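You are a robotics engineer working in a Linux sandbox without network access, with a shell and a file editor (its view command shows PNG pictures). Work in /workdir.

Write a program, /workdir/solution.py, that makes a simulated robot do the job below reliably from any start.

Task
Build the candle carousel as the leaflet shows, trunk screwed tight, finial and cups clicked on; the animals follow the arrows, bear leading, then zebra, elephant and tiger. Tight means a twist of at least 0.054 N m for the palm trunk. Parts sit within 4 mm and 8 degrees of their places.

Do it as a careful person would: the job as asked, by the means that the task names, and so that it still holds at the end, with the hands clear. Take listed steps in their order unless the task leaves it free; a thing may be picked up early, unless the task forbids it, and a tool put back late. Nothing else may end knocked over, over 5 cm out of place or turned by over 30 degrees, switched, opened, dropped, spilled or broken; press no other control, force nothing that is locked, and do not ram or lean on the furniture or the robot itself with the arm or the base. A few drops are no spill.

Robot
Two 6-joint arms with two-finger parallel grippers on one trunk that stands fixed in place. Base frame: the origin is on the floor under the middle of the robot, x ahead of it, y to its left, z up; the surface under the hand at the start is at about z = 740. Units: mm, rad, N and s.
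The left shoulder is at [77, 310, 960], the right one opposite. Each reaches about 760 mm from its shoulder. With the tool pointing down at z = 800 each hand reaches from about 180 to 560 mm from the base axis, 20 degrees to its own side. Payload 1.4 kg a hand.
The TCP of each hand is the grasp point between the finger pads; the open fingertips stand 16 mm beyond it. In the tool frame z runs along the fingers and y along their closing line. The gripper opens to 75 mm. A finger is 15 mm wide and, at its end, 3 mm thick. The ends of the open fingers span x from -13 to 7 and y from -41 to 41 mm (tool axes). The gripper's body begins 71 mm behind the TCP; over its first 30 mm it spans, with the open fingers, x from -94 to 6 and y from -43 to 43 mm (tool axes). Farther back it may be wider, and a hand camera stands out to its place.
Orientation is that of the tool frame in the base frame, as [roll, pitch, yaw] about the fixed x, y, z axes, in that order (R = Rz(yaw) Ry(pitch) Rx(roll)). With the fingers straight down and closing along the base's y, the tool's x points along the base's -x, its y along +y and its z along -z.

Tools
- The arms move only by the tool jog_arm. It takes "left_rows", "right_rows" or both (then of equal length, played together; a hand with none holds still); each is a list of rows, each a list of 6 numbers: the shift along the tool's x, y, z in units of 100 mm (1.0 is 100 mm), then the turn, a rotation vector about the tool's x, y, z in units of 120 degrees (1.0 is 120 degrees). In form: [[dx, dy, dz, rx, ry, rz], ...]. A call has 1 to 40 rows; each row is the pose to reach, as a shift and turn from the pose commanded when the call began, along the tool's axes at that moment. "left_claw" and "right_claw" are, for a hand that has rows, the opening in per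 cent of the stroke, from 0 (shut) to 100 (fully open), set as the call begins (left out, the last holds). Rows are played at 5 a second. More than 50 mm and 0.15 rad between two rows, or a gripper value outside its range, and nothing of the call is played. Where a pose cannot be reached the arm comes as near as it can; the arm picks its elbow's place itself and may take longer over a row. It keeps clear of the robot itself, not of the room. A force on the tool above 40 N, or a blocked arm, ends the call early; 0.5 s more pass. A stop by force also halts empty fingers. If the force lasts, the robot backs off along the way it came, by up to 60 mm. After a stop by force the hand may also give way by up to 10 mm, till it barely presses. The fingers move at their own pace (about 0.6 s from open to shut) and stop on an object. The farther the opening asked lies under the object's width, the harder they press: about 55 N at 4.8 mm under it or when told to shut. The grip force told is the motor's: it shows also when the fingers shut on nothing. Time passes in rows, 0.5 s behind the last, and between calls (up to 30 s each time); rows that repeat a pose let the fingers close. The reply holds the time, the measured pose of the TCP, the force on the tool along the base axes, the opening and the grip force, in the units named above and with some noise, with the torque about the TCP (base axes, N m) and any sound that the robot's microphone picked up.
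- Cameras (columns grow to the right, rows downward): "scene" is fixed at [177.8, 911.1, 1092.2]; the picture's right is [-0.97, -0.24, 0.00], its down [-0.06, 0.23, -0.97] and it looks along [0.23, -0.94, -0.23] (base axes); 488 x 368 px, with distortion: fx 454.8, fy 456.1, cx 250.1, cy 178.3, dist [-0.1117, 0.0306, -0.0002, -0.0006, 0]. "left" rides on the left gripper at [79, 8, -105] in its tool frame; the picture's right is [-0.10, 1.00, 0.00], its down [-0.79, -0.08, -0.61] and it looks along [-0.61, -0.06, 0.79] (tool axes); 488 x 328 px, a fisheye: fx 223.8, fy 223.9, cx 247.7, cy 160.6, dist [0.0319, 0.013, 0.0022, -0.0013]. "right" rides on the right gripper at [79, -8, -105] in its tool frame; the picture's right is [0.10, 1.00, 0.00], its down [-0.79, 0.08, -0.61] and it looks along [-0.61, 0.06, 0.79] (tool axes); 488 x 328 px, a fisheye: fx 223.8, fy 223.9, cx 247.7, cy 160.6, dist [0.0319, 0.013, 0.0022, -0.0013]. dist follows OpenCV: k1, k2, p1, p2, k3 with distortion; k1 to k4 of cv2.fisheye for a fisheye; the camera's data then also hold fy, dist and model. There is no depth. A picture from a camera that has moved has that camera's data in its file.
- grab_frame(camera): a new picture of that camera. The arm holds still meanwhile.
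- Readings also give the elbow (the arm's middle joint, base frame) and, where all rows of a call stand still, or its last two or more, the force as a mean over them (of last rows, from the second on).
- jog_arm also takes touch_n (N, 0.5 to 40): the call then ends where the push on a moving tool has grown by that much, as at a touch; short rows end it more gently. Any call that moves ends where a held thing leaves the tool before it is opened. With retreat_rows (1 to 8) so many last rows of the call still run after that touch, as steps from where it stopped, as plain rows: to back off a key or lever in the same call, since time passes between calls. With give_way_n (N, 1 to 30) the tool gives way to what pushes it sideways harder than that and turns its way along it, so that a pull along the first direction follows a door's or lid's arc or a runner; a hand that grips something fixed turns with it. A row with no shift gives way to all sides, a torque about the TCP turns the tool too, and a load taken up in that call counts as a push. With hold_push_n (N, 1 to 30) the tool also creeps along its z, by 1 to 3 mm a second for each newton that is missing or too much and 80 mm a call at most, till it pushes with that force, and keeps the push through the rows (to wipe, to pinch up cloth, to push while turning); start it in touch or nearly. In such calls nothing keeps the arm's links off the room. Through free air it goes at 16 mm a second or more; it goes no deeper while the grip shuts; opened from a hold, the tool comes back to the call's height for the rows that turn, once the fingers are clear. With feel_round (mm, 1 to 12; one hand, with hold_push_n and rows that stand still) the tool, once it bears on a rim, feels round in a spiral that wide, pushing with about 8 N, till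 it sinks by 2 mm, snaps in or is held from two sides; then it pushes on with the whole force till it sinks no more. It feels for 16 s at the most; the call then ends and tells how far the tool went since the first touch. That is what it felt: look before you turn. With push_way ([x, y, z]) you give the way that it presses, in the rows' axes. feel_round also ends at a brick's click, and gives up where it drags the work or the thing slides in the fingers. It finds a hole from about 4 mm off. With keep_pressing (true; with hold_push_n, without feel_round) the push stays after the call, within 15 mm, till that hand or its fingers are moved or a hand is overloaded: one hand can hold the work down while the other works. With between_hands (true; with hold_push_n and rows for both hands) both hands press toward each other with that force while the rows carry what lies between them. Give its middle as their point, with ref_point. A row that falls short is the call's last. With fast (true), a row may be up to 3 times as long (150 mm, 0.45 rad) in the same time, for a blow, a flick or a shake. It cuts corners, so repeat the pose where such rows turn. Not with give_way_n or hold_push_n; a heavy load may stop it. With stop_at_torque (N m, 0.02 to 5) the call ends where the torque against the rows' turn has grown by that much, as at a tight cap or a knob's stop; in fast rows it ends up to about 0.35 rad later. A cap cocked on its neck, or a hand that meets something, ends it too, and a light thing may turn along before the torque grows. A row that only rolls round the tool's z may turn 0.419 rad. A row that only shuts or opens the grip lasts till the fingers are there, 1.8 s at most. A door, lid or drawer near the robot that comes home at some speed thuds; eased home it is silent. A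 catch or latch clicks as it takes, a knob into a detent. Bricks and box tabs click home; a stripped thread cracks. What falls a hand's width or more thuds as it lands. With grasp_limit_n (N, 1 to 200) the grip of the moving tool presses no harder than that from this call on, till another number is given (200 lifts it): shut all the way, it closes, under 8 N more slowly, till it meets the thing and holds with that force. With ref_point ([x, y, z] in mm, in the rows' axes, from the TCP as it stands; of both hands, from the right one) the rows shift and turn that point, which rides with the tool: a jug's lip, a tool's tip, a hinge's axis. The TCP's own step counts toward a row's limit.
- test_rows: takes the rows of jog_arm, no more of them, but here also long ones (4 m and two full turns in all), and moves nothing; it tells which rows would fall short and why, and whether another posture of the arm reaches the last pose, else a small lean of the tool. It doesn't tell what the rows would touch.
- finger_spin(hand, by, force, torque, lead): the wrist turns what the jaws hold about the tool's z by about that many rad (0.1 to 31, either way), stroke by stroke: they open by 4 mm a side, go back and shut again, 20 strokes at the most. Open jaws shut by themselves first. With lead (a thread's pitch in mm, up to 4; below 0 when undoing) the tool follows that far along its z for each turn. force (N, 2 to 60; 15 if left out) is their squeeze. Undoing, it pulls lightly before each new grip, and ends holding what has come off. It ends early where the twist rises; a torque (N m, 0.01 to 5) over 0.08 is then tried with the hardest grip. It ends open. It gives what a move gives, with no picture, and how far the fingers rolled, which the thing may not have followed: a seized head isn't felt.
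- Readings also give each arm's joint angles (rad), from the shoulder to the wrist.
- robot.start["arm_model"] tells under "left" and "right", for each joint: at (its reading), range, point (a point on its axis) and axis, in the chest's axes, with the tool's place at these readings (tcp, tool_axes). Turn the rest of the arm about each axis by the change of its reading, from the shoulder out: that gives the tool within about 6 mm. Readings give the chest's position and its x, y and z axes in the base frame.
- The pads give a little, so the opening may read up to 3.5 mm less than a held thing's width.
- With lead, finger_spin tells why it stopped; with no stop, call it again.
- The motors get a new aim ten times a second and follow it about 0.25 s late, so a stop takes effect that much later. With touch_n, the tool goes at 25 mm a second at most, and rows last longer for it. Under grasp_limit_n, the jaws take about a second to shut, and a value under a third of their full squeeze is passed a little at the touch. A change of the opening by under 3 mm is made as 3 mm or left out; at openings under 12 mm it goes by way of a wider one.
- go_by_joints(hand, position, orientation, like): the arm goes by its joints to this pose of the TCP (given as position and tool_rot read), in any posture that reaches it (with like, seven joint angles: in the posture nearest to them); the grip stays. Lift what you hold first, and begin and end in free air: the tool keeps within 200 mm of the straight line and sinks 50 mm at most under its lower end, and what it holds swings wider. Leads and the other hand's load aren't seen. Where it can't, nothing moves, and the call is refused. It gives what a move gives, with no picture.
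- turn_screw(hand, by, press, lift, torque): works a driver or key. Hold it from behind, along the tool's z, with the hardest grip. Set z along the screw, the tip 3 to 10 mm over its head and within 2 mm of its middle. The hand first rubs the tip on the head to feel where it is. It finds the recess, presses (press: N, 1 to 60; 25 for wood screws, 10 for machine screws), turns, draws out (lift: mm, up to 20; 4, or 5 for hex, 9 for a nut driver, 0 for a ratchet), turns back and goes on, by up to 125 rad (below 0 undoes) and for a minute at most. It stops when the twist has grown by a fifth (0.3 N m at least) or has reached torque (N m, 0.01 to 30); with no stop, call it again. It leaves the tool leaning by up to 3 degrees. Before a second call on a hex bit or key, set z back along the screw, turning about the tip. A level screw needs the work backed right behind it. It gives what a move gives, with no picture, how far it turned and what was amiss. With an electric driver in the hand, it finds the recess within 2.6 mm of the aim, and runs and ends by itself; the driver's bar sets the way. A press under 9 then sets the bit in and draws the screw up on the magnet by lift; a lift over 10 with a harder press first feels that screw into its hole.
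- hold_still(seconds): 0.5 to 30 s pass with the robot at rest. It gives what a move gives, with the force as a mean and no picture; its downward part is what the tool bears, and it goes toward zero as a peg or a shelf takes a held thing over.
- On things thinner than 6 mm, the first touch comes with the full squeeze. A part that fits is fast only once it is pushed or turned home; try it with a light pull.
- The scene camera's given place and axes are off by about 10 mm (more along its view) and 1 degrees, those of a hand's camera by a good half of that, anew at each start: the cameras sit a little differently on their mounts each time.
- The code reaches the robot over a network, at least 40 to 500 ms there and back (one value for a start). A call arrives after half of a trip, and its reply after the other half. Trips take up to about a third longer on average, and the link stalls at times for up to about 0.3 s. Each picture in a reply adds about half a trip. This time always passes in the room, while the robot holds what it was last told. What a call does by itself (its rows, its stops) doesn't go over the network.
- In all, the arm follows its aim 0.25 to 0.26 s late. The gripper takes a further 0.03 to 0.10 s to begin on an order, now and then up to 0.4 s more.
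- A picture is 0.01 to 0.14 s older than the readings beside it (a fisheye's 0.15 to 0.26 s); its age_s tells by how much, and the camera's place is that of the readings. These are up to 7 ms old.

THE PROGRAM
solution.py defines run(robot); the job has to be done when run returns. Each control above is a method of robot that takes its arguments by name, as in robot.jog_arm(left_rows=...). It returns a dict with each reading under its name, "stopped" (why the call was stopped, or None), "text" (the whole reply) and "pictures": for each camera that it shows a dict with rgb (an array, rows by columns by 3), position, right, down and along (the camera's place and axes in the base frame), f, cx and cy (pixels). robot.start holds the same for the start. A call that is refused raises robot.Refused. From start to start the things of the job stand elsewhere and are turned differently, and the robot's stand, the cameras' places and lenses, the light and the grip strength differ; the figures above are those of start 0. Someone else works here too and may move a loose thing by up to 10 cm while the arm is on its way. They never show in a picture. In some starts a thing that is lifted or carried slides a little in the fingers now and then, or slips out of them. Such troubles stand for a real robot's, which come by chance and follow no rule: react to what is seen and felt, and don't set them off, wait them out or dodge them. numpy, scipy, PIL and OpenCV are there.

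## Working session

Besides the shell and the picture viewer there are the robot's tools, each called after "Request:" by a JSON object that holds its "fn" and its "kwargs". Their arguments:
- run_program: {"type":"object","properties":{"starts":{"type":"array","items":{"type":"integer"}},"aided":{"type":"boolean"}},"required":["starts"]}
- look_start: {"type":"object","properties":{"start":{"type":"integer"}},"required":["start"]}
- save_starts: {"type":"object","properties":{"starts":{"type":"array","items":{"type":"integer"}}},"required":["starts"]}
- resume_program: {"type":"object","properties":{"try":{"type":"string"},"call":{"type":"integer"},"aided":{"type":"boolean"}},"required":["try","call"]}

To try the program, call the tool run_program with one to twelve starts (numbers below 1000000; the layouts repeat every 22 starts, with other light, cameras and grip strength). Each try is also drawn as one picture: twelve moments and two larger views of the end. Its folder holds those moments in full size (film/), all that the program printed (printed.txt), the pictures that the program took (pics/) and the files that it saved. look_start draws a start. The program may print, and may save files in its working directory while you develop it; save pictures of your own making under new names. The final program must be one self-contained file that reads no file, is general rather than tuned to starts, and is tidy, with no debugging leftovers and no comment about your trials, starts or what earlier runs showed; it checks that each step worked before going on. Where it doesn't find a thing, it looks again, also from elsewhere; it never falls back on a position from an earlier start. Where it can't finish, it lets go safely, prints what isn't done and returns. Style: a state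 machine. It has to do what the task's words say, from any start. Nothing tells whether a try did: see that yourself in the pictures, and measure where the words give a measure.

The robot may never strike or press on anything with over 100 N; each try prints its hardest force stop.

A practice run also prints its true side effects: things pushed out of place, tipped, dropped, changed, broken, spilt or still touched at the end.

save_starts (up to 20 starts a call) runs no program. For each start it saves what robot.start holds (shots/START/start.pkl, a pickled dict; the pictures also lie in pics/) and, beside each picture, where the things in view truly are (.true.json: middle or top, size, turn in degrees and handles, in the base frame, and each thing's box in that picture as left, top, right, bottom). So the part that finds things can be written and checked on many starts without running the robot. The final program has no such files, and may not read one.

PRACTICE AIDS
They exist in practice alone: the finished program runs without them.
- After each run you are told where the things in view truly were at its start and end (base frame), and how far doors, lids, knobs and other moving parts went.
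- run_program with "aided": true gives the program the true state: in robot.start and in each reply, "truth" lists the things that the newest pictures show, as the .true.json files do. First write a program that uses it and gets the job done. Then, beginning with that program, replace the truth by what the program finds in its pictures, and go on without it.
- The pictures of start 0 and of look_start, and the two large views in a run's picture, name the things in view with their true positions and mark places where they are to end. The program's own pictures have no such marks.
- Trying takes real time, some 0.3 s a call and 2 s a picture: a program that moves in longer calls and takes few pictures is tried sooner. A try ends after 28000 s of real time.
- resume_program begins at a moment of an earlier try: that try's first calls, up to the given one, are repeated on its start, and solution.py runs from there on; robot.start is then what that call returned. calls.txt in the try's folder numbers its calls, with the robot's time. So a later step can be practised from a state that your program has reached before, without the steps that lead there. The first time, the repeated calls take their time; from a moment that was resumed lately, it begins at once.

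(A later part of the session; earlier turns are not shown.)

```bash
cd /workdir; ls; wc -l src/*; ls runs | tail -20
```

```text
__pycache__
an1.py
an2.py
an3.py
ba.py
base_x.py
cal0.py
f1.py
f2.py
f3.py
fitm.py
g1.py
g2.py
g3.py
g4.py
g5.py
g6.py
g7.py
g8.py
geo.py
k1.pkl
k1.py
k2.py
kin.py
lib.py
m1.py
m2.py
m3.py
m4.py
m5.py
m6.py
m7.py
m8.py
m9.py
mk.sh
pics
plot.py
prof.py
runs
shots
solution.py
src
src_old1
start0
tab.py
up.py
v
viz.py
  134 src/a_kin.py
  127 src/b_cam.py
  137 src/c_cal.py
  203 src/d_parts.py
  151 src/e_fit.py
  139 src/f_arm.py
  134 src/g_room.py
  115 src/h_plan.py
  147 src/k_hand.py
   55 src/x_arm.py
   79 src/x_col.py
   13 src/x_e10.py
   17 src/x_e11.py
   15 src/x_e12.py
   11 src/x_e13.py
   11 src/x_e14.py
   15 src/x_e15.py
   13 src/x_e16.py
   14 src/x_e17.py
   15 src/x_e18.py
    8 src/x_e19.py
   25 src/x_e20.py
   12 src/x_e21.py
   10 src/x_e22.py
   17 src/x_e23.py
   15 src/x_e24.py
   26 src/x_e3.py
   22 src/x_e4.py
    7 src/x_e5.py
   37 src/x_e6.py
    8 src/x_e7.py
   10 src/x_e8.py
   12 src/x_e9.py
 1754 total
011_start10
012_start10
013_start10
014_start32
015_start32
016_start32
017_start32
018_start32
019_start32
020_start32
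021_start32
022_start32
023_start32
024_start32
025_start32
026_start32
027_start32
028_start32
029_start32
030_start32
```

```bash
cd /workdir; cat src/a_kin.py src/b_cam.py src/c_cal.py
```

```text
from functools import partial

import cv2
import numpy as np
from scipy import linalg, ndimage, sparse
from scipy.spatial.transform import Rotation

cv2.setNumThreads(1)

# ---------------------------------------------------------------- geometry

UP = np.array([0.0, 0.0, 1.0])
DOWN = np.diag([-1.0, 1.0, -1.0])
TABLE = 740.0


def rotation(axis, angle):
    """Rotations about a base axis, one for each angle."""
    i, j = (axis + 1) % 3, (axis + 2) % 3
    m = np.zeros(np.shape(angle) + (3, 3))
    m[..., axis, axis], m[..., i, i], m[..., j, j] = 1, np.cos(angle), np.cos(angle)
    m[..., j, i], m[..., i, j] = np.sin(angle), -np.sin(angle)
    return m


rot_x, rot_y, rot_z = (partial(rotation, axis) for axis in range(3))


def turn(vector):
    return Rotation.from_rotvec(vector).as_matrix()


def turn_between(a, b):
    """The rotation vector, in base axes, that takes orientation a to b."""
    return Rotation.from_matrix(b @ a.mT).as_rotvec()


def wrap(angle, period=2 * np.pi):
    return (angle + period / 2) % period - period / 2


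def norm(v):
    return np.linalg.norm(v, axis=-1)


def unit(v):
    return v / np.maximum(norm(v), 1e-9)[..., None]


def heading(angle):
    return rot_z(angle)[..., 0]


def bearing(v):
    return np.arctan2(v[..., 1], v[..., 0])


def skew(v):
    o = np.zeros(len(v))
    return np.stack([o, -v[:, 2], v[:, 1], v[:, 2], o, -v[:, 0], -v[:, 1], v[:, 0], o], 1).reshape(-1, 3, 3)


def tool_axes(yaw, pitch, roll=0.0):
    """Fingers down, swung forward by pitch and facing yaw (rad)."""
    return rot_z(yaw) @ rot_y(-pitch) @ rot_x(roll) @ DOWN


# -------------------------------------------------------------- kinematics

SIDES = ("right", "left")
SHOULDER = {"right": np.array([60.0, -300.0, 960.0]), "left": np.array([60.0, 300.0, 960.0])}
UPPER_ARM, FOREARM, FOREARM_BEND, WRIST_LINK = 264.0, np.hypot(245, 60), np.arctan2(245, 60), 74.0
WRIST_TO_TCP = np.array([44.0, 0.0, 166.3])
JOINT_LOW = np.array([-2.5, -1.535, -1.535, -3.106, -1.535, -2.059])
JOINT_HIGH = np.array([2.5, 2.059, 1.483, -0.035, 1.535, 2.059])


def chain(side, q):
    """Joint origins, joint axes, TCP and tool axes for six joint angles, or for rows of them."""
    q = np.moveaxis(q, -1, 0)
    swing = rot_z(q[0])
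    link = swing @ rot_y(q[1] + q[2] + q[3])
    shoulder = SHOULDER[side] + 20 * swing[..., 0]
    elbow = shoulder + UPPER_ARM * (swing @ rot_y(q[1]))[..., 2]
    hinge = elbow + FOREARM * (swing @ rot_y(q[1] + q[2] + FOREARM_BEND))[..., 2]
    wrist = hinge - WRIST_LINK * link[..., 2]
    axes = link @ rot_x(q[4]) @ rot_z(q[5]) @ DOWN
    return (np.stack([shoulder - 20 * swing[..., 0], shoulder, elbow, hinge, wrist, wrist], -2),
            np.stack([swing[..., 2], *[swing[..., 1]] * 3, link[..., 0], -axes[..., 2]], -2),
            wrist + axes @ WRIST_TO_TCP, axes)


def forward(side, q):
    return chain(side, q)[2:]


def jacobian(side, q, point=None):
    """Shift of a point that rides with the tool, and its turn, for each joint."""
    origins, joint_axes, tcp, _ = chain(side, q)
    levers = (tcp if point is None else point)[..., None, :] - origins
    return np.concatenate([np.cross(joint_axes, levers), joint_axes], -1).mT


def inverse(side, position, axes):
    """Joint angles for poses, with the reach (mm) left over."""
    wrist = position - axes @ WRIST_TO_TCP - SHOULDER[side]
    q0 = np.arctan2(wrist[..., 1], wrist[..., 0])
    c, s = np.cos(q0)[..., None], np.sin(q0)[..., None]
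    m = axes @ DOWN
    ahead, across = c * m[..., 0, :] + s * m[..., 1, :], c * m[..., 1, :] - s * m[..., 0, :]
    lean = np.arctan2(ahead[..., 2], m[..., 2, 2])
    x = np.hypot(wrist[..., 0], wrist[..., 1]) - 20 + WRIST_LINK * np.sin(lean)
    z = wrist[..., 2] + WRIST_LINK * np.cos(lean)
    span = np.hypot(x, z)
    bend = np.arccos(np.clip((span ** 2 - UPPER_ARM ** 2 - FOREARM ** 2) / (2 * UPPER_ARM * FOREARM), -1, 1))
    q1 = np.arctan2(x, z) - np.arctan2(FOREARM * np.sin(bend), UPPER_ARM + FOREARM * np.cos(bend))
    q2 = bend - FOREARM_BEND
    q = np.stack([q0, q1, q2, lean - q1 - q2, np.arcsin(np.clip(-across[..., 2], -1, 1)),
                  np.arctan2(across[..., 0], across[..., 1])], -1)
    return q, UPPER_ARM + FOREARM - span


def travel_left(q):
    """How far (rad) the joint that is nearest to a stop still has to go."""
    return np.minimum(q - JOINT_LOW, JOINT_HIGH - q).min(-1)


def holding_torques(side, q):
    """Rough torques (N m) with which the joints bear the arm's weight."""
    origins, joint_axes, _, axes = chain(side, q)
    masses = ((1.5, origins[..., 1:3, :].mean(-2), 2), (1.0, origins[..., 2:4, :].mean(-2), 3),
              (0.8, origins[..., 4, :], 4), (0.7, origins[..., 4, :] + 70 * axes[..., 2], 6))
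    return sum(9.81e-3 * mass * np.cross(joint_axes, centre[..., None, :] - origins)[..., 2] * (np.arange(6) < joints)
               for mass, centre, joints in masses)

# ----------------------------------------------------------------- cameras

MOUNT = {"right": (np.array([79.25, -7.8, -104.8]), turn([-0.5336, -0.4841, 1.4153])),
         "left": (np.array([79.25, 7.8, -104.8]), turn([-0.4966, -0.5476, 1.6016]))}
SAG = np.array([0.0, 0.65, 0.3, 6.0, 20.0, 0.0]) * 1e-3   # rad per N m of holding torque
PLAY = 2.0e-3                                            # backlash of the first joint, rad


class Lens:
    """The fisheye model of a hand camera."""

    def __init__(self, picture):
        self.focal = np.array([picture["f"], picture["fy"]])
        self.centre = np.array([picture["cx"], picture["cy"]])
        self.terms = np.r_[np.asarray(picture["dist"])[::-1], 1.0]
        self.size = np.array(picture["rgb"].shape[1::-1])
        self.angles = np.linspace(0, 1.5, 1500)
        self.radii = self.angles * np.polyval(self.terms, self.angles ** 2)

    def pixels(self, points):
        r = np.maximum(np.hypot(points[..., 0], points[..., 1]), 1e-9)
        angle = np.minimum(np.arctan2(r, points[..., 2]), 1.5)
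        scale = angle * np.polyval(self.terms, angle * angle) / r
        return self.centre + self.focal * points[..., :2] * scale[..., None]

    def rays(self, pixels):
        flat = (pixels - self.centre) / self.focal
        r = np.maximum(norm(flat), 1e-9)
        angle = np.interp(r, self.radii, self.angles)
        return np.concatenate([flat * (np.sin(angle) / r)[..., None], np.cos(angle)[..., None]], -1)


class Calibration:
    """How one arm's joints, camera and shoulder truly sit, against what is read.

    Its values: six joint offsets, the camera's shift and twist on its mount, the TCP's
    error in the middle of the arm's range, and the tilt of the whole arm about that point.
    """

    SPREAD = np.r_[0.012, 0.008, 0.008, 0.045, 0.04, 0.025, [5.0] * 3, [0.008] * 3, [3.0] * 3, 0.005, 0.007]
    USUAL = np.r_[np.zeros(16), -0.006]

    def __init__(self, side):
        self.side = side
        self.values = self.USUAL.copy()
        self.middle = SHOULDER[side] + [260, 0, 0]
        self.lever = jacobian(side, inverse(side, self.middle, DOWN)[0])[:3]

    def stand(self):
        return self.values[12:15] - self.lever @ self.values[:6]

    def tilt(self):
        return turn(np.r_[self.values[15:], 0.0])

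    def true_joints(self, q):
        return q + self.values[:6] - SAG * holding_torques(self.side, q)

    def motor_joints(self, q):
        return q - self.values[:6] + SAG * holding_torques(self.side, q)

    def forward(self, true_joints):
        position, axes = forward(self.side, true_joints)
        return self.middle + (position + self.stand() - self.middle) @ self.tilt().T, self.tilt() @ axes

    def inverse(self, position, axes):
        return inverse(self.side, (position - self.middle) @ self.tilt() + self.middle - self.stand(), self.tilt().T @ axes)

    def mount(self):
        place, axes = MOUNT[self.side]
        return place + self.values[6:9], turn(self.values[9:12]) @ axes


class Shot:
    """A hand camera's picture and where the hand was when it was taken."""

    def __init__(self, rgb, lens, calibration, joints, width):
        self.rgb, self.lens, self.calibration, self.joints, self.width = rgb, lens, calibration, joints, width
        self.side = calibration.side
        self.slack = np.zeros(6)
        self.covered = hand_mask(self, 3)
        self.locate()

    def locate(self):
        self.true_joints = self.calibration.true_joints(self.joints) + self.slack
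        self.tcp, self.tool = self.calibration.forward(self.true_joints)
        place, axes = self.calibration.mount()
        self.place, self.axes = self.tcp + self.tool @ place, self.tool @ axes

    def pixels(self, points):
        return self.lens.pixels((points - self.place) @ self.axes)

    def rays(self, pixels):
        return self.lens.rays(pixels) @ self.axes.T

    def on_level(self, pixels, z):
        rays = self.rays(pixels)
        return self.place + rays * ((z - self.place[2]) / np.minimum(rays[..., 2], -1e-3))[..., None]


def joints_of_picture(side, picture):
    """The motor angles that go with a picture's camera place."""
    place, axes = MOUNT[side]
    tool = Rotation.from_matrix(np.array([picture["right"], picture["down"], picture["along"]]).T @ axes.T).as_matrix()
    return inverse(side, np.asarray(picture["position"]) - tool @ place, tool)[0]


# A finger in slices: z along the tool, its back's x, its thickness.  Its front lies at x = FINGER_FRONT.
FINGER = np.array([[15.0, -4, 2.5], [5, -13, 3.8], [-15, -30, 7], [-28, -43, 12.5], [-42, -61, 18], [-55, -88, 23], [-72, -94, 23]])
FINGER_FRONT = 7.0


def hand_mask(shot, margin):
    """The pixels that the picture's own hand, or the rim of the lens, covers."""
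    place, axes = shot.calibration.mount()
    blocks = [[(x, y, z) for x in np.linspace(-94, 7, 4) for y in np.linspace(-45, 45, 7) for z in (-67, -100, -140)]]
    for side in (-1, 1):
        for pair in zip(FINGER, FINGER[1:]):
            blocks.append([(x, side * (shot.width / 2 + y), z) for z, back, thick in pair
                           for x, y in ((FINGER_FRONT, 0), (FINGER_FRONT, thick), (back, 0), (back, 3))])
    mask = np.zeros(shot.rgb.shape[:2], np.uint8)
    for block in blocks:
        outline = cv2.convexHull(shot.lens.pixels((np.array(block) - place) @ axes).astype(np.float32))
        cv2.fillConvexPoly(mask, np.round(outline * 16).astype(np.int32), 1, shift=4)
    rows, columns = np.ogrid[:mask.shape[0], :mask.shape[1]]
    mask |= np.hypot(columns - shot.lens.centre[0], rows - shot.lens.centre[1]) > 1.1 * shot.lens.focal[0]
    return cv2.dilate(mask, cv2.getStructuringElement(cv2.MORPH_ELLIPSE, (2 * margin + 1,) * 2)) > 0

# -------------------------------------------------------- self-calibration

JOINT_SLACK = np.array([0.8, 0.5, 0.5, 0.5, 0.6, 0.5]) * 1e-3


def features(shot):
    """Rays and descriptors of the corners that a picture shows beside the hand."""
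    sift = cv2.SIFT_create(contrastThreshold=0.015, enable_precise_upscale=True)
    points, codes = sift.detectAndCompute(cv2.cvtColor(shot.rgb, cv2.COLOR_RGB2GRAY),
                                          (~hand_mask(shot, 6)).astype(np.uint8))
    small = [i for i, point in enumerate(points) if point.size < 10]
    if len(small) < 2:
        return np.tile(UP, (2, 1)), np.zeros((2, 128), np.float32)
    codes = codes[small]
    return shot.lens.rays(np.array([points[i].pt for i in small])), np.sqrt(codes / codes.sum(1, keepdims=True))


def match_features(codes):
    """Pairs of feature numbers that look alike, counted through all pictures."""
    first = np.cumsum([0] + [len(c) for c in codes])
    pairs = []
    for i in range(len(codes)):
        for j in range(i):
            alike = codes[i] @ codes[j].T
            rows, best = np.arange(len(alike)), alike.argmax(1)
            mutual = alike.argmax(0)[best] == rows
            score = alike[rows, best]
            alike[rows, best] = 0
            good = mutual & (1 - score < 0.55 * (1 - alike.max(1)))
            pairs.append(np.stack([first[i] + rows[good], first[j] + best[good]], 1))
    return np.vstack(pairs)


def link_tracks(shots, shot_of, rays, pairs, tolerance):
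    """Joins the pairs whose rays meet into points seen thrice or more."""
    origins = np.array([s.place for s in shots])[shot_of]
    ways = np.einsum("nij,nj->ni", np.array([s.axes for s in shots])[shot_of], rays)
    a, b = pairs.T
    normal, base = np.cross(ways[a], ways[b]), origins[b] - origins[a]
    square = np.maximum((normal ** 2).sum(1), 1e-9)
    along_a = (np.cross(base, ways[b]) * normal).sum(1) / square
    along_b = (np.cross(base, ways[a]) * normal).sum(1) / square
    end_a, end_b = origins[a] + ways[a] * along_a[:, None], origins[b] + ways[b] * along_b[:, None]
    meet = ((np.minimum(along_a, along_b) > 60) & (np.maximum(along_a, along_b) < 1000)
            & (norm(end_a - end_b) < tolerance * (along_a + along_b) / 2) & (end_a[:, 2] > TABLE - 20 - 800 * tolerance))
    graph = sparse.coo_matrix((np.ones(meet.sum()), (a[meet], b[meet])), shape=(len(rays),) * 2)
    label = sparse.csgraph.connected_components(graph, directed=False)[1]
    key = label * len(shots) + shot_of
    keep = np.bincount(key)[key] == 1
    keep &= np.bincount(label[keep], minlength=label.max() + 1)[label] >= 3
    point_of = np.unique(label[keep], return_inverse=True)[1]
    across = np.eye(3) - ways[keep, :, None] * ways[keep, None]
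    matrices = sum_by(point_of, across) + 1e-6 * np.eye(3)
    targets = sum_by(point_of, np.einsum("nij,nj->ni", across, origins[keep]))
    return keep, point_of, np.linalg.solve(matrices, targets[..., None])[..., 0]


def sum_by(index, values, count=None):
    total = np.zeros((count or index.max() + 1,) + values.shape[1:])
    np.add.at(total, index, values)
    return total


def adjust_bundle(shots, calibrations, shot_of, point_of, rays, points, scale):
    """One Gauss-Newton step on the calibrations, the pictures' joints and the points."""
    count, focal = len(shots), shots[0].lens.focal[0]
    to_point = points[point_of] - np.array([s.place for s in shots])[shot_of]
    way = unit(to_point)
    seen = np.einsum("nij,nj->ni", np.array([s.axes for s in shots])[shot_of], rays)
    error = (way - seen) * focal
    weight = (1 / (1 + (norm(error) / scale) ** 2) / max(0.7 * scale, 0.5))[:, None, None]
    by_point = weight * (np.eye(3) - way[:, :, None] * way[:, None]) * (focal / norm(to_point))[:, None, None]
    by_camera = np.concatenate([-by_point, weight * skew(seen) * focal], 2)
    weighted = error[..., None] * weight
    point_inverse = np.linalg.inv(sum_by(point_of, by_point.mT @ by_point) + 1e-6 * np.eye(3))
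    point_slope = sum_by(point_of, by_point.mT @ weighted)[..., 0]
    coupling = np.zeros((count, 6, len(points), 3))
    coupling[shot_of, :, point_of, :] = by_camera.mT @ by_point
    eased = np.einsum("apj,pjk->apk", coupling.reshape(6 * count, -1, 3), point_inverse).reshape(6 * count, -1)
    coupling = coupling.reshape(6 * count, -1)
    normal = linalg.block_diag(*sum_by(shot_of, by_camera.mT @ by_camera, count)) - eased @ coupling.T
    slope = sum_by(shot_of, by_camera.mT @ weighted, count).ravel() - eased @ point_slope.ravel()

    size = len(Calibration.USUAL)
    link = np.zeros((6 * count, 2 * size + 6 * count))
    for i, shot in enumerate(shots):
        calibration = shot.calibration
        tcp, tool = forward(shot.side, shot.true_joints)
        by_joint = jacobian(shot.side, shot.true_joints, tcp + tool @ calibration.mount()[0])
        by_tilt = np.vstack([np.cross(np.eye(2, 3), shot.place - calibration.middle).T, np.eye(3, 2)])
        by_value = np.hstack([by_joint, np.kron(np.eye(2), shot.tool), np.eye(6, 3), by_tilt])
        by_value[:3, :6] -= calibration.lever
        first = size * SIDES.index(shot.side)
        link[6 * i:6 * i + 6, first:first + size] = by_value
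        link[6 * i:6 * i + 6, 2 * size + 6 * i:2 * size + 6 * i + 6] = by_joint
    state = np.concatenate([c.values for c in calibrations] + [s.slack for s in shots])
    usual = np.r_[np.tile(Calibration.USUAL, 2), np.zeros(6 * count)]
    prior = np.r_[np.tile(Calibration.SPREAD, 2), np.tile(JOINT_SLACK, count)] ** -2
    step = -np.linalg.solve(link.T @ normal @ link + np.diag(prior), link.T @ slope + prior * (state - usual))
    state += step
    for calibration, values in zip(calibrations, state[:2 * size].reshape(2, size)):
        calibration.values = values
    for shot, slack in zip(shots, state[2 * size:].reshape(count, 6)):
        shot.slack = slack
        shot.locate()
    pull = point_slope + (coupling.T @ (link @ step)).reshape(-1, 3)
    return points - np.einsum("pjk,pk->pj", point_inverse, pull), norm(error)


def calibrate(shots, calibrations):
    """Fits both arms' calibrations to the pictures; gives each picture's count of agreeing corners."""
    rays, codes = zip(*(features(s) for s in shots))
    shot_of = np.repeat(np.arange(len(shots)), [len(r) for r in rays])
    rays, pairs = np.vstack(rays), match_features(codes)
    for tolerance, scales in ((0.12, (30, 20, 12, 8, 5, 3, 2)), (0.012, (2, 1.5, 1, 1, 1))):
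        keep, point_of, points = link_tracks(shots, shot_of, rays, pairs, tolerance)
        for scale in scales:
            points, error = adjust_bundle(shots, calibrations, shot_of[keep], point_of, rays[keep], points, scale)
    return np.bincount(shot_of[keep][error < 1], minlength=len(shots))


def level(shots, calibrations, feet):
    """Tilts and lifts both arms' frames so that points known to lie on the table do; gives that plane."""
    design = np.c_[np.ones(len(feet)), feet[:, :2] - [450, -100]]
    weights = np.ones(len(feet))
    for _ in range(6):
        weighted = design.T * weights / 0.5 ** 2
        plane = np.linalg.solve(weighted @ design + np.diag(np.array([6.0, 0.01, 0.01]) ** -2), weighted @ (feet[:, 2] - TABLE))
        weights = 1 / (1 + (feet[:, 2] - TABLE - design @ plane) ** 2)
    tilt, pivot = np.array([-plane[2], plane[1], 0.0]), np.array([450, -100, TABLE + plane[0]])
    for calibration in calibrations:
        calibration.values[12:15] += np.cross(tilt, calibration.middle - pivot) - plane[0] * UP
        calibration.values[15:] += tilt[:2]
    for shot in shots:
        shot.locate()
    return plane
```

```bash
cd /workdir; cat src/d_parts.py src/e_fit.py
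```

```text
# ------------------------------------------------------------------ shapes

class Solid:
    """An anticlockwise outline in x and z, spun round z or drawn out to both sides along y."""

    CELL, BORDER = 0.25, 24.0

    def __init__(self, outline, half_width=None, at=(0, 0, 0), plain=False):
        self.outline, self.half_width, self.at = np.array(outline, float), half_width, np.array(at, float)
        whole = self.outline
        if half_width is None and whole[:, 0].min() == 0:
            whole = np.where(whole[:, :1] == 0, whole - [3, 0], whole)
        self.low, self.high = whole.min(0) - self.BORDER, whole.max(0) + self.BORDER
        inside = np.zeros(np.ceil((self.high - self.low) / self.CELL).astype(int)[::-1] + 1, np.uint8)
        cv2.fillPoly(inside, [np.round((whole - self.low) / self.CELL * 16).astype(np.int32)], 1, shift=4)
        outer, inner = (cv2.distanceTransform(m, cv2.DIST_L2, cv2.DIST_MASK_PRECISE) for m in (1 - inside, inside))
        self.field = (outer - inner + inside) * self.CELL
        self.edges = np.zeros((0, 4, 3)) if plain else self.spun_edges() if half_width is None else self.drawn_edges()
        self.edges[:, 0] += self.at
        reach = np.abs(self.outline[:, 0]).max()
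        across = reach if half_width is None else half_width
        self.box = self.at + [[-reach, -across, self.outline[:, 1].min()], [reach, across, self.outline[:, 1].max()]]

    def skin(self, spacing):
        """Points spread over its surface."""
        points = []
        for start, run, _, _ in self.sides():
            for point in np.linspace(start, start + run, int(np.ceil(norm(run) / spacing)), endpoint=False):
                if self.half_width is None:
                    count = 4 * int(np.ceil(point[0] * np.pi / 2 / spacing)) or 1
                    points += list(rot_z(np.arange(count) * 2 * np.pi / count) @ point)
                else:
                    points += [point + [0, y, 0] for y in (-self.half_width, self.half_width)]
        return self.at + points

    def sides(self):
        """For each side of the outline: its start and run, its normal and that of the side before."""
        start = np.insert(self.outline, 1, 0, axis=1)
        run = np.roll(start, -1, 0) - start
        normal = unit(np.cross(run, [0, 1, 0])) * -1
        return zip(start, run, normal, np.roll(normal, 1, 0))

    def spun_edges(self):
        """Bits of edge as rows of: middle, run, and the normals of the two faces that meet there."""
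        count = int(np.clip(self.outline[:, 0].max() * 5, 24, 160))
        step = 2 * np.pi / count
        bits = []
        for start, run, normal, before in self.sides():
            if start[0] > 0:
                bits.append([start, [0, start[0] * step, 0], normal, before])
            if run[2] != 0 and start[0] + run[0] / 2 > 0:
                bits += [[p, r, rot_z(step / 2) @ normal, rot_z(-step / 2) @ normal] for p, r in cut(start, run)]
        return np.vstack([np.array(bits) @ rot_z(step * k).T for k in range(count)])

    def drawn_edges(self):
        out = np.array([0.0, 1.0, 0.0])
        bits = []
        for start, run, normal, before in self.sides():
            bits += [[p, r, normal, before] for p, r in cut(start - self.half_width * out, 2 * self.half_width * out)]
            for way in (out, -out):
                bits += [[p, r, normal, way] for p, r in cut(start + self.half_width * way, run)]
        return np.array(bits)

    def distance(self, points):
        p = points - self.at
        flat = np.stack([np.hypot(p[:, 0], p[:, 1]) if self.half_width is None else p[:, 0], p[:, 2]], 1)
        near = np.clip(flat, self.low, self.high)
        column, row = ((near - self.low) / self.CELL + 0.5).astype(int).T
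        distance = self.field[row, column] + norm(flat - near)
        if self.half_width is None:
            return distance
        beside = np.abs(p[:, 1]) - self.half_width
        return np.where(np.minimum(distance, beside) > 0, np.hypot(distance, beside), np.maximum(distance, beside))


def cut(start, run):
    """A straight line in bits, each as its middle and its run."""
    count = int(np.clip(np.ceil(norm(run) / 1.3), 1, 50))
    return [(start + run * (k + 0.5) / count, run / count) for k in range(count)]


def drawing(corners, z):
    """The edges of a closed figure on a level face."""
    start = np.insert(np.array(corners, float), 2, z, axis=1)
    return np.array([[p, r, UP, UP] for a, b in zip(start, np.roll(start, -1, 0)) for p, r in cut(a, b - a)])


def rod(radius, top, bottom=0.0, **rest):
    return Solid([(0, bottom), (radius, bottom), (radius, top), (0, top)], **rest)


def tube(radius, bore, top):
    return Solid([(bore, 0), (radius, 0), (radius, top), (bore, top)])


def pin(radius, top, bottom, bevel, **rest):
    return Solid([(0, bottom), (radius, bottom), (radius, top - bevel), (radius - bevel, top), (0, top)], **rest)


def block(length, width, height, **rest):
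    return Solid([(-length / 2, 0), (length / 2, 0), (length / 2, height), (-length / 2, height)], width / 2, **rest)


class Shape:
    """Solids and drawn figures that make up a part; its origin is the middle of its underside."""

    def __init__(self, *solids, figures=()):
        self.solids = solids
        self.edges = np.vstack([s.edges for s in solids] + list(figures))
        bend = (self.edges[:, 2] * self.edges[:, 3]).sum(1)
        self.sharp = (bend < 0.8) | (np.arange(len(bend)) >= sum(len(s.edges) for s in solids))
        self.box = np.array([np.min([s.box[0] for s in solids], 0), np.max([s.box[1] for s in solids], 0)])
        self.height = self.box[1, 2]
        self.skin = np.vstack([s.skin(6 + norm(np.ptp(self.box, axis=0)) / 25) for s in solids])

    def distance(self, points):
        return np.min([s.distance(points) for s in self.solids], 0)


def animal(outline):
    return Shape(block(30, 16, 8), Solid(outline, 6.0))


QUARTERS = np.arange(4) * np.pi / 2
BASE_TOP, STUD_RADIUS, STUD_TOP = 18.0, 78.0, 27.0
DISC_TOP, POCKET_FLOOR, POCKET_RADIUS, HUB_TOP = 11.0, 4.0, 36.0, 33.5
WOOD_TOP = 68.0
RACK_TOP, RACK_FLOOR = 18.0, 8.0
POCKET = np.array([[-8.3, -15.3], [8.3, -15.3], [8.3, 15.3], [-8.3, 15.3]]) + [POCKET_RADIUS, 0]

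RACK_CANDLES = np.array([[x, 25.0, RACK_FLOOR] for x in (-102.5, -52.5, -2.5, 47.5)])
RACK_TRUNK = np.array([102.5, -25.0, RACK_FLOOR])
CIRCLE = np.array([heading(a)[:2] for a in np.arange(20) * np.pi / 10])

SHAPES = {
    "rack": Shape(block(249, 92, RACK_TOP), figures=[drawing(9.3 * CIRCLE + [x, -25], RACK_TOP) for x in RACK_CANDLES[:, 0]]),
    "base": Shape(Solid([(0, 0), (98, 0), (98, 13), (93, BASE_TOP), (0, BASE_TOP)]), pin(3, 60, BASE_TOP, 1),
                  *(pin(3, STUD_TOP, BASE_TOP, 0.8, at=STUD_RADIUS * heading(a + np.pi / 4)) for a in QUARTERS)),
    "collar": Shape(tube(10, 3.25, 16)),
    "turntable": Shape(rod(54, DISC_TOP), pin(10, HUB_TOP, DISC_TOP, 0.6), pin(3, 43, HUB_TOP, 0.8),
                       figures=[drawing(POCKET @ rot_z(a)[:2, :2].T, DISC_TOP) for a in QUARTERS]),
    "bear": animal([(-14.3, 8), (-5.5, 8), (-5, 15), (3, 15.5), (3.5, 8), (12, 8), (11.5, 20), (22, 23), (22.2, 25),
                    (20.5, 28.5), (16.5, 30), (15, 35), (12, 35.3), (10, 32.5), (4, 35.5), (-8, 34.8), (-15.3, 30.5),
                    (-16.5, 18.5)]),
    "zebra": animal([(-14, 8), (-8.8, 8), (-8, 21.2), (5.8, 21.2), (6.6, 8), (11.2, 8), (11.5, 24.2), (14.4, 34),
                     (19.6, 30.5), (22, 33.2), (12.2, 45.5), (4.7, 33), (-11, 33), (-13.8, 31), (-16.2, 26),
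                     (-17.2, 19.3), (-14.3, 21.2)]),
    "elephant": animal([(-15, 8), (-7.2, 8), (-6.5, 17.3), (2.2, 17.2), (2.5, 8), (9.6, 8), (10, 23.2), (15.6, 24.2),
                        (17.4, 11.7), (21, 11.7), (22.2, 22.7), (20.5, 33.5), (15.2, 39.8), (8.4, 40.4), (3.5, 37.5),
                        (-8.2, 37.8), (-15, 33.5), (-17.4, 24.7)]),
    "tiger": animal([(-13.5, 8), (-7.9, 8), (-6.9, 17.2), (6.7, 17.2), (7.7, 8), (13.3, 8), (13.4, 21.5), (19, 22.5),
                     (22, 25.5), (21.3, 29.5), (18, 32), (16.5, 34.5), (11, 29.5), (-12.5, 28.7), (-16, 27.8),
                     (-18.4, 35.6), (-20.7, 34.6), (-18.4, 25.3), (-14.5, 22.8)]),
    "trunk": Shape(rod(8.6, WOOD_TOP), pin(3, 130, WOOD_TOP, 1)),
    "crown": Shape(tube(8, 3.3, 22), rod(36, 9, plain=True)),
    "fan": Shape(tube(11, 3.3, 28), rod(66, 13, plain=True)),
    "finial": Shape(Solid([(3.2, 0), (9, 0), (9, 3), (6, 4.5), (6, 7), (8, 10), (9.7, 12.7), (10.2, 15.5), (9.7, 18.3),
                           (8, 21.2), (5.5, 23.4), (2.8, 25.2), (0, 27.5), (0, 10), (3.2, 10)])),
    "cup": Shape(Solid([(0, 0), (8.7, 0), (8.7, 11), (14, 13), (14, 14), (8.7, 13.5), (8.7, 30), (7.2, 30), (7.2, 14),
                        (0, 14)])),
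    "candle": Shape(Solid([(0, 0), (6.5, 0), (6.5, 53), (1.5, 62), (0, 62)])),
}


class Thing:
    """A shape at a place."""

    def __init__(self, name, position, axes=np.eye(3), shape=None):
        self.name, self.position, self.axes = name, np.array(position, float), axes
        self.shape = shape or SHAPES[name]

    def point(self, local):
        return self.position + np.asarray(local, float) @ self.axes.T

    def middle(self):
        return self.point(self.shape.box.mean(0))

    def yaw(self):
        return bearing(self.axes[:, 0])

    def moved(self, position=None, axes=None):
        return Thing(self.name, self.position if position is None else position,
                     self.axes if axes is None else axes, self.shape)

    def take(self, other):
        """Adopts another's pose."""
        self.position, self.axes = other.position, other.axes

    def bounds(self):
        skin = self.point(self.shape.skin)
        return skin.min(0) - 1, skin.max(0) + 1

    def distance(self, points, limit):
        """How far each of some points lies outside it, up to the limit."""
        limit, near = np.broadcast_to(limit, len(points)), np.arange(len(points))
        low, high = self.bounds()
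        for k in (2, 1, 0):
            near = near[np.abs(points[near, k] - (low[k] + high[k]) / 2) < (high[k] - low[k]) / 2 + limit[near]]
        distance = limit.astype(float)
        if len(near):
            distance[near] = np.minimum(self.shape.distance((points[near] - self.position) @ self.axes), limit[near])
        return distance

# -------------------------------------------- fitting shapes to the pictures

SIGHT_STEPS = np.cumsum(np.r_[1.0, np.geomspace(0.8, 9, 30)])
TONES = np.array([[0.35, 0.45, 0.2], [1.3, -1.3, 0], [0.0, 1.0, -1.0]], np.float32)   # lightness and two hues
SAMPLE = 0.5                                                                          # pixels
SPREAD = np.random.default_rng(0).normal(size=(1500, 6))


def sample(image, pixels):
    pixels = pixels.astype(np.float32)
    flat = cv2.remap(image, pixels[..., 0].reshape(len(pixels), -1), pixels[..., 1].reshape(len(pixels), -1),
                     cv2.INTER_LINEAR, borderMode=cv2.BORDER_REPLICATE)
    return flat.reshape(pixels.shape[:-1] + image.shape[2:])


def in_view(shot, points):
    """Which points lie inside the picture and are not behind the hand."""
    pixels = np.round(shot.pixels(points)).astype(int)
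    inside = ((pixels > 2) & (pixels < shot.lens.size - 3)).all(-1)
    pixels = np.clip(pixels, 0, shot.lens.size - 1)
    in_hand = (points - shot.tcp) @ shot.tool
    before_fingers = (norm(in_hand) < 70) & ((np.abs(in_hand[..., 1]) < shot.width / 2 + 1.5) | (in_hand[..., 0] > FINGER_FRONT))
    return inside & (~shot.covered[pixels[..., 1], pixels[..., 0]] | before_fingers)


def unhidden(shot, points, things):
    """Which points none of the things hides."""
    seen = np.ones(len(points), bool)
    if len(points):
        sight = (points[:, None] + unit(shot.place - points)[:, None] * SIGHT_STEPS[:, None]).reshape(-1, 3)
        low, high = sight.min(0), sight.max(0)
        for thing in things:
            middle = thing.middle()
            if norm(middle - np.clip(middle, low, high)) < norm(np.ptp(thing.shape.box, axis=0)) / 2:
                seen &= thing.distance(sight, 0.1).reshape(len(points), -1).min(1) > -0.2
    return seen


def visible_edges(shot, thing, others, only=None):
    """The middles and runs of the bits of a thing's edges that a picture shows."""
    edges = thing.shape.edges
    to_camera = (shot.place - thing.position) @ thing.axes - edges[:, 0]
    facing = np.einsum("nki,ni->nk", edges[:, 2:], to_camera) > 0
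    edges = edges[(facing[:, 0] != facing[:, 1]) | (facing[:, 0] & thing.shape.sharp)]
    points = thing.point(edges[:, 0])
    keep = in_view(shot, points) & (True if only is None else only(points))
    edges, points = edges[keep] @ thing.axes.T, points[keep]
    keep = unhidden(shot, points + 0.3 * unit(edges[:, 2] + edges[:, 3]), [thing] + others)
    return points[keep], edges[keep, 1]


class Trace:
    """How sharply a picture changes on short lines across the edges that a thing would show there."""

    def __init__(self, shot, points, runs, pivot, reach):
        sight = points.mean(0) - shot.place
        self.wobble = (0.2 + 0.002 * norm(sight)) ** 2 * np.eye(3) + 0.012 ** 2 * np.outer(sight, sight)
        pixels = shot.pixels(points)
        run = shot.pixels(points + runs / 2) - shot.pixels(points - runs / 2)
        along = unit(run)
        self.across = along[:, ::-1] * [1, -1]
        self.weights = np.minimum(norm(run), 3.0) / 3
        shifts = np.stack([((shot.pixels(points + 0.1 * e) - pixels) * self.across).sum(1) for e in np.eye(3)], 1) * 10
        self.slopes = np.hstack([shifts, np.cross(points - pivot, shifts)])
        self.offsets = np.arange(-reach, reach + SAMPLE / 2, SAMPLE)
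        lines = pixels[:, None] + self.across[:, None] * self.offsets[:, None]
        colour = sum(sample(shot.rgb, lines + k * along[:, None]).astype(np.float32) for k in (-1, 0, 1)) / 3
        change = norm(ndimage.gaussian_filter1d(np.log(colour + 25) @ TONES.T, 1.3, axis=1, order=1)) / SAMPLE
        self.strength = change / (change + 0.07)
        self.strength[sample(shot.covered.view(np.uint8), lines) > shot.covered.view(np.uint8)[
            tuple(np.round(pixels[:, ::-1]).astype(int).T)][:, None]] = 0.2

    def scores(self, steps, blur):
        """How well the edges would lie after each of some small moves."""
        table = ndimage.gaussian_filter1d(self.strength, blur / SAMPLE, axis=1)
        table -= ndimage.gaussian_filter1d(self.strength, (2 * blur + 1.5) / SAMPLE, axis=1)
        index = np.clip((steps @ self.slopes.T - self.offsets[0]) / SAMPLE + 0.5, 0, len(self.offsets) - 1).astype(int)
        return table[np.arange(len(table)), index] @ self.weights

    def nearest(self, step, width):
        """For each line the offset of the edge nearest to where a move puts it, and how clear that edge is."""
        s = self.strength
        rise, fall = s[:, 1:-1] - s[:, :-2], s[:, 1:-1] - s[:, 2:]
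        places = self.offsets[1:-1] + SAMPLE / 2 * (rise - fall) / np.maximum(rise + fall, 1e-6)
        off = places - (self.slopes @ step)[:, None]
        merit = ((rise > 0) & (fall >= 0)) * np.clip(s[:, 1:-1] - 0.15, 0, 0.45) / 0.45 * np.exp(-0.5 * (off / width) ** 2)
        rows, best = np.arange(len(s)), merit.argmax(1)
        return np.clip(places[rows, best], self.offsets[0], self.offsets[-1]), merit[rows, best]

    def equations(self, step, width):
        """Normal equations for the move, from the edges nearest to where a move puts them."""
        offsets, merit = self.nearest(step, width)
        weighted = self.slopes.T * merit * self.weights / 0.6 ** 2
        return weighted @ self.slopes, weighted @ offsets


def refine(traces, step, stiffness, total):
    """Pulls a move onto the edges, each picture being allowed to sit a little off; gives merit, move and stiffness."""
    own = np.zeros((len(traces), 6))
    for width in (1.5, 1.0, 0.8):
        normals, targets = map(np.array, zip(*(t.equations(step + o, width) for t, o in zip(traces, own))))
        give = np.linalg.inv(normals[:, :3, :3] + np.linalg.inv([t.wobble for t in traces]))
        ease = normals[:, :, :3] @ give
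        normal = (normals - ease @ normals[:, :3]).sum(0) + stiffness
        step = np.linalg.solve(normal, (targets - np.matvec(ease, targets[:, :3])).sum(0) - stiffness @ total)
        own[:, :3] = np.matvec(give, targets[:, :3] - normals[:, :3] @ step)
    return sum(t.nearest(step + o, 0.8)[1] @ t.weights for t, o in zip(traces, own)), step, normal


def doubt(shift, turn_z=0.0, rise=None, tilt=0.0):
    """A covariance of a pose: shifts in mm, turns in rad."""
    return np.diag([shift, shift, shift if rise is None else rise, tilt, tilt, turn_z]) ** 2 + 1e-10 * np.eye(6)


def fit(thing, shots, prior, others=(), only=None, pivot=None):
    """The pose near a thing's own that suits the pictures best.

    The result carries its covariance and its match: the share of its edges that the pictures bear out.
    """
    pivot = thing.middle() if pivot is None else pivot
    root, stiffness = np.linalg.cholesky(prior), np.linalg.inv(prior)
    total, posed = np.zeros(6), thing.moved()
    posed.match, posed.evidence, posed.covariance = 0.0, 0.0, prior
    for search in (1.0, 0.25, 0.0):
        centre = pivot + total[:3]
        traces = []
        for shot in shots:
            points, runs = visible_edges(shot, posed, list(others), only)
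            if len(points) >= 8:
                scale = shot.lens.focal[0] / norm(points - shot.place).min()
                swing = np.sqrt(prior.diagonal()[:3].max() + prior.diagonal()[3:].max() * norm(points - centre).max() ** 2)
                traces.append(Trace(shot, points, runs, centre, np.ceil(4 + min(2.5 * search * swing * scale, 26))))
        if not traces:
            return posed
        starts = [np.zeros(6)]
        if search:
            steps = search * SPREAD @ root.T
            lines = np.vstack([t.slopes for t in traces])
            apart = lines.T @ lines / len(lines)
            scores = sum(t.scores(steps, np.clip(search * np.sqrt(np.trace(apart @ prior)) / 5, 0.4, 1.5)) for t in traces)
            for _ in range(5 if search == 1 else 2):
                starts.append(steps[np.argmax(scores)])
                scores[((steps - starts[-1]) @ apart * (steps - starts[-1])).sum(1) < 1.5] = -np.inf
        merit, step, normal = max((refine(traces, start, stiffness, total) for start in starts),
                                  key=lambda r: r[0] * (1 - 0.01 * (total + r[1]) @ stiffness @ (total + r[1])))
        total += step
        posed = thing.moved(pivot + total[:3] + turn(total[3:]) @ (thing.position - pivot), turn(total[3:]) @ thing.axes)
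        posed.evidence = sum(t.weights.sum() for t in traces)
        posed.match, posed.covariance = merit / posed.evidence, np.linalg.inv(normal)
    return posed
```

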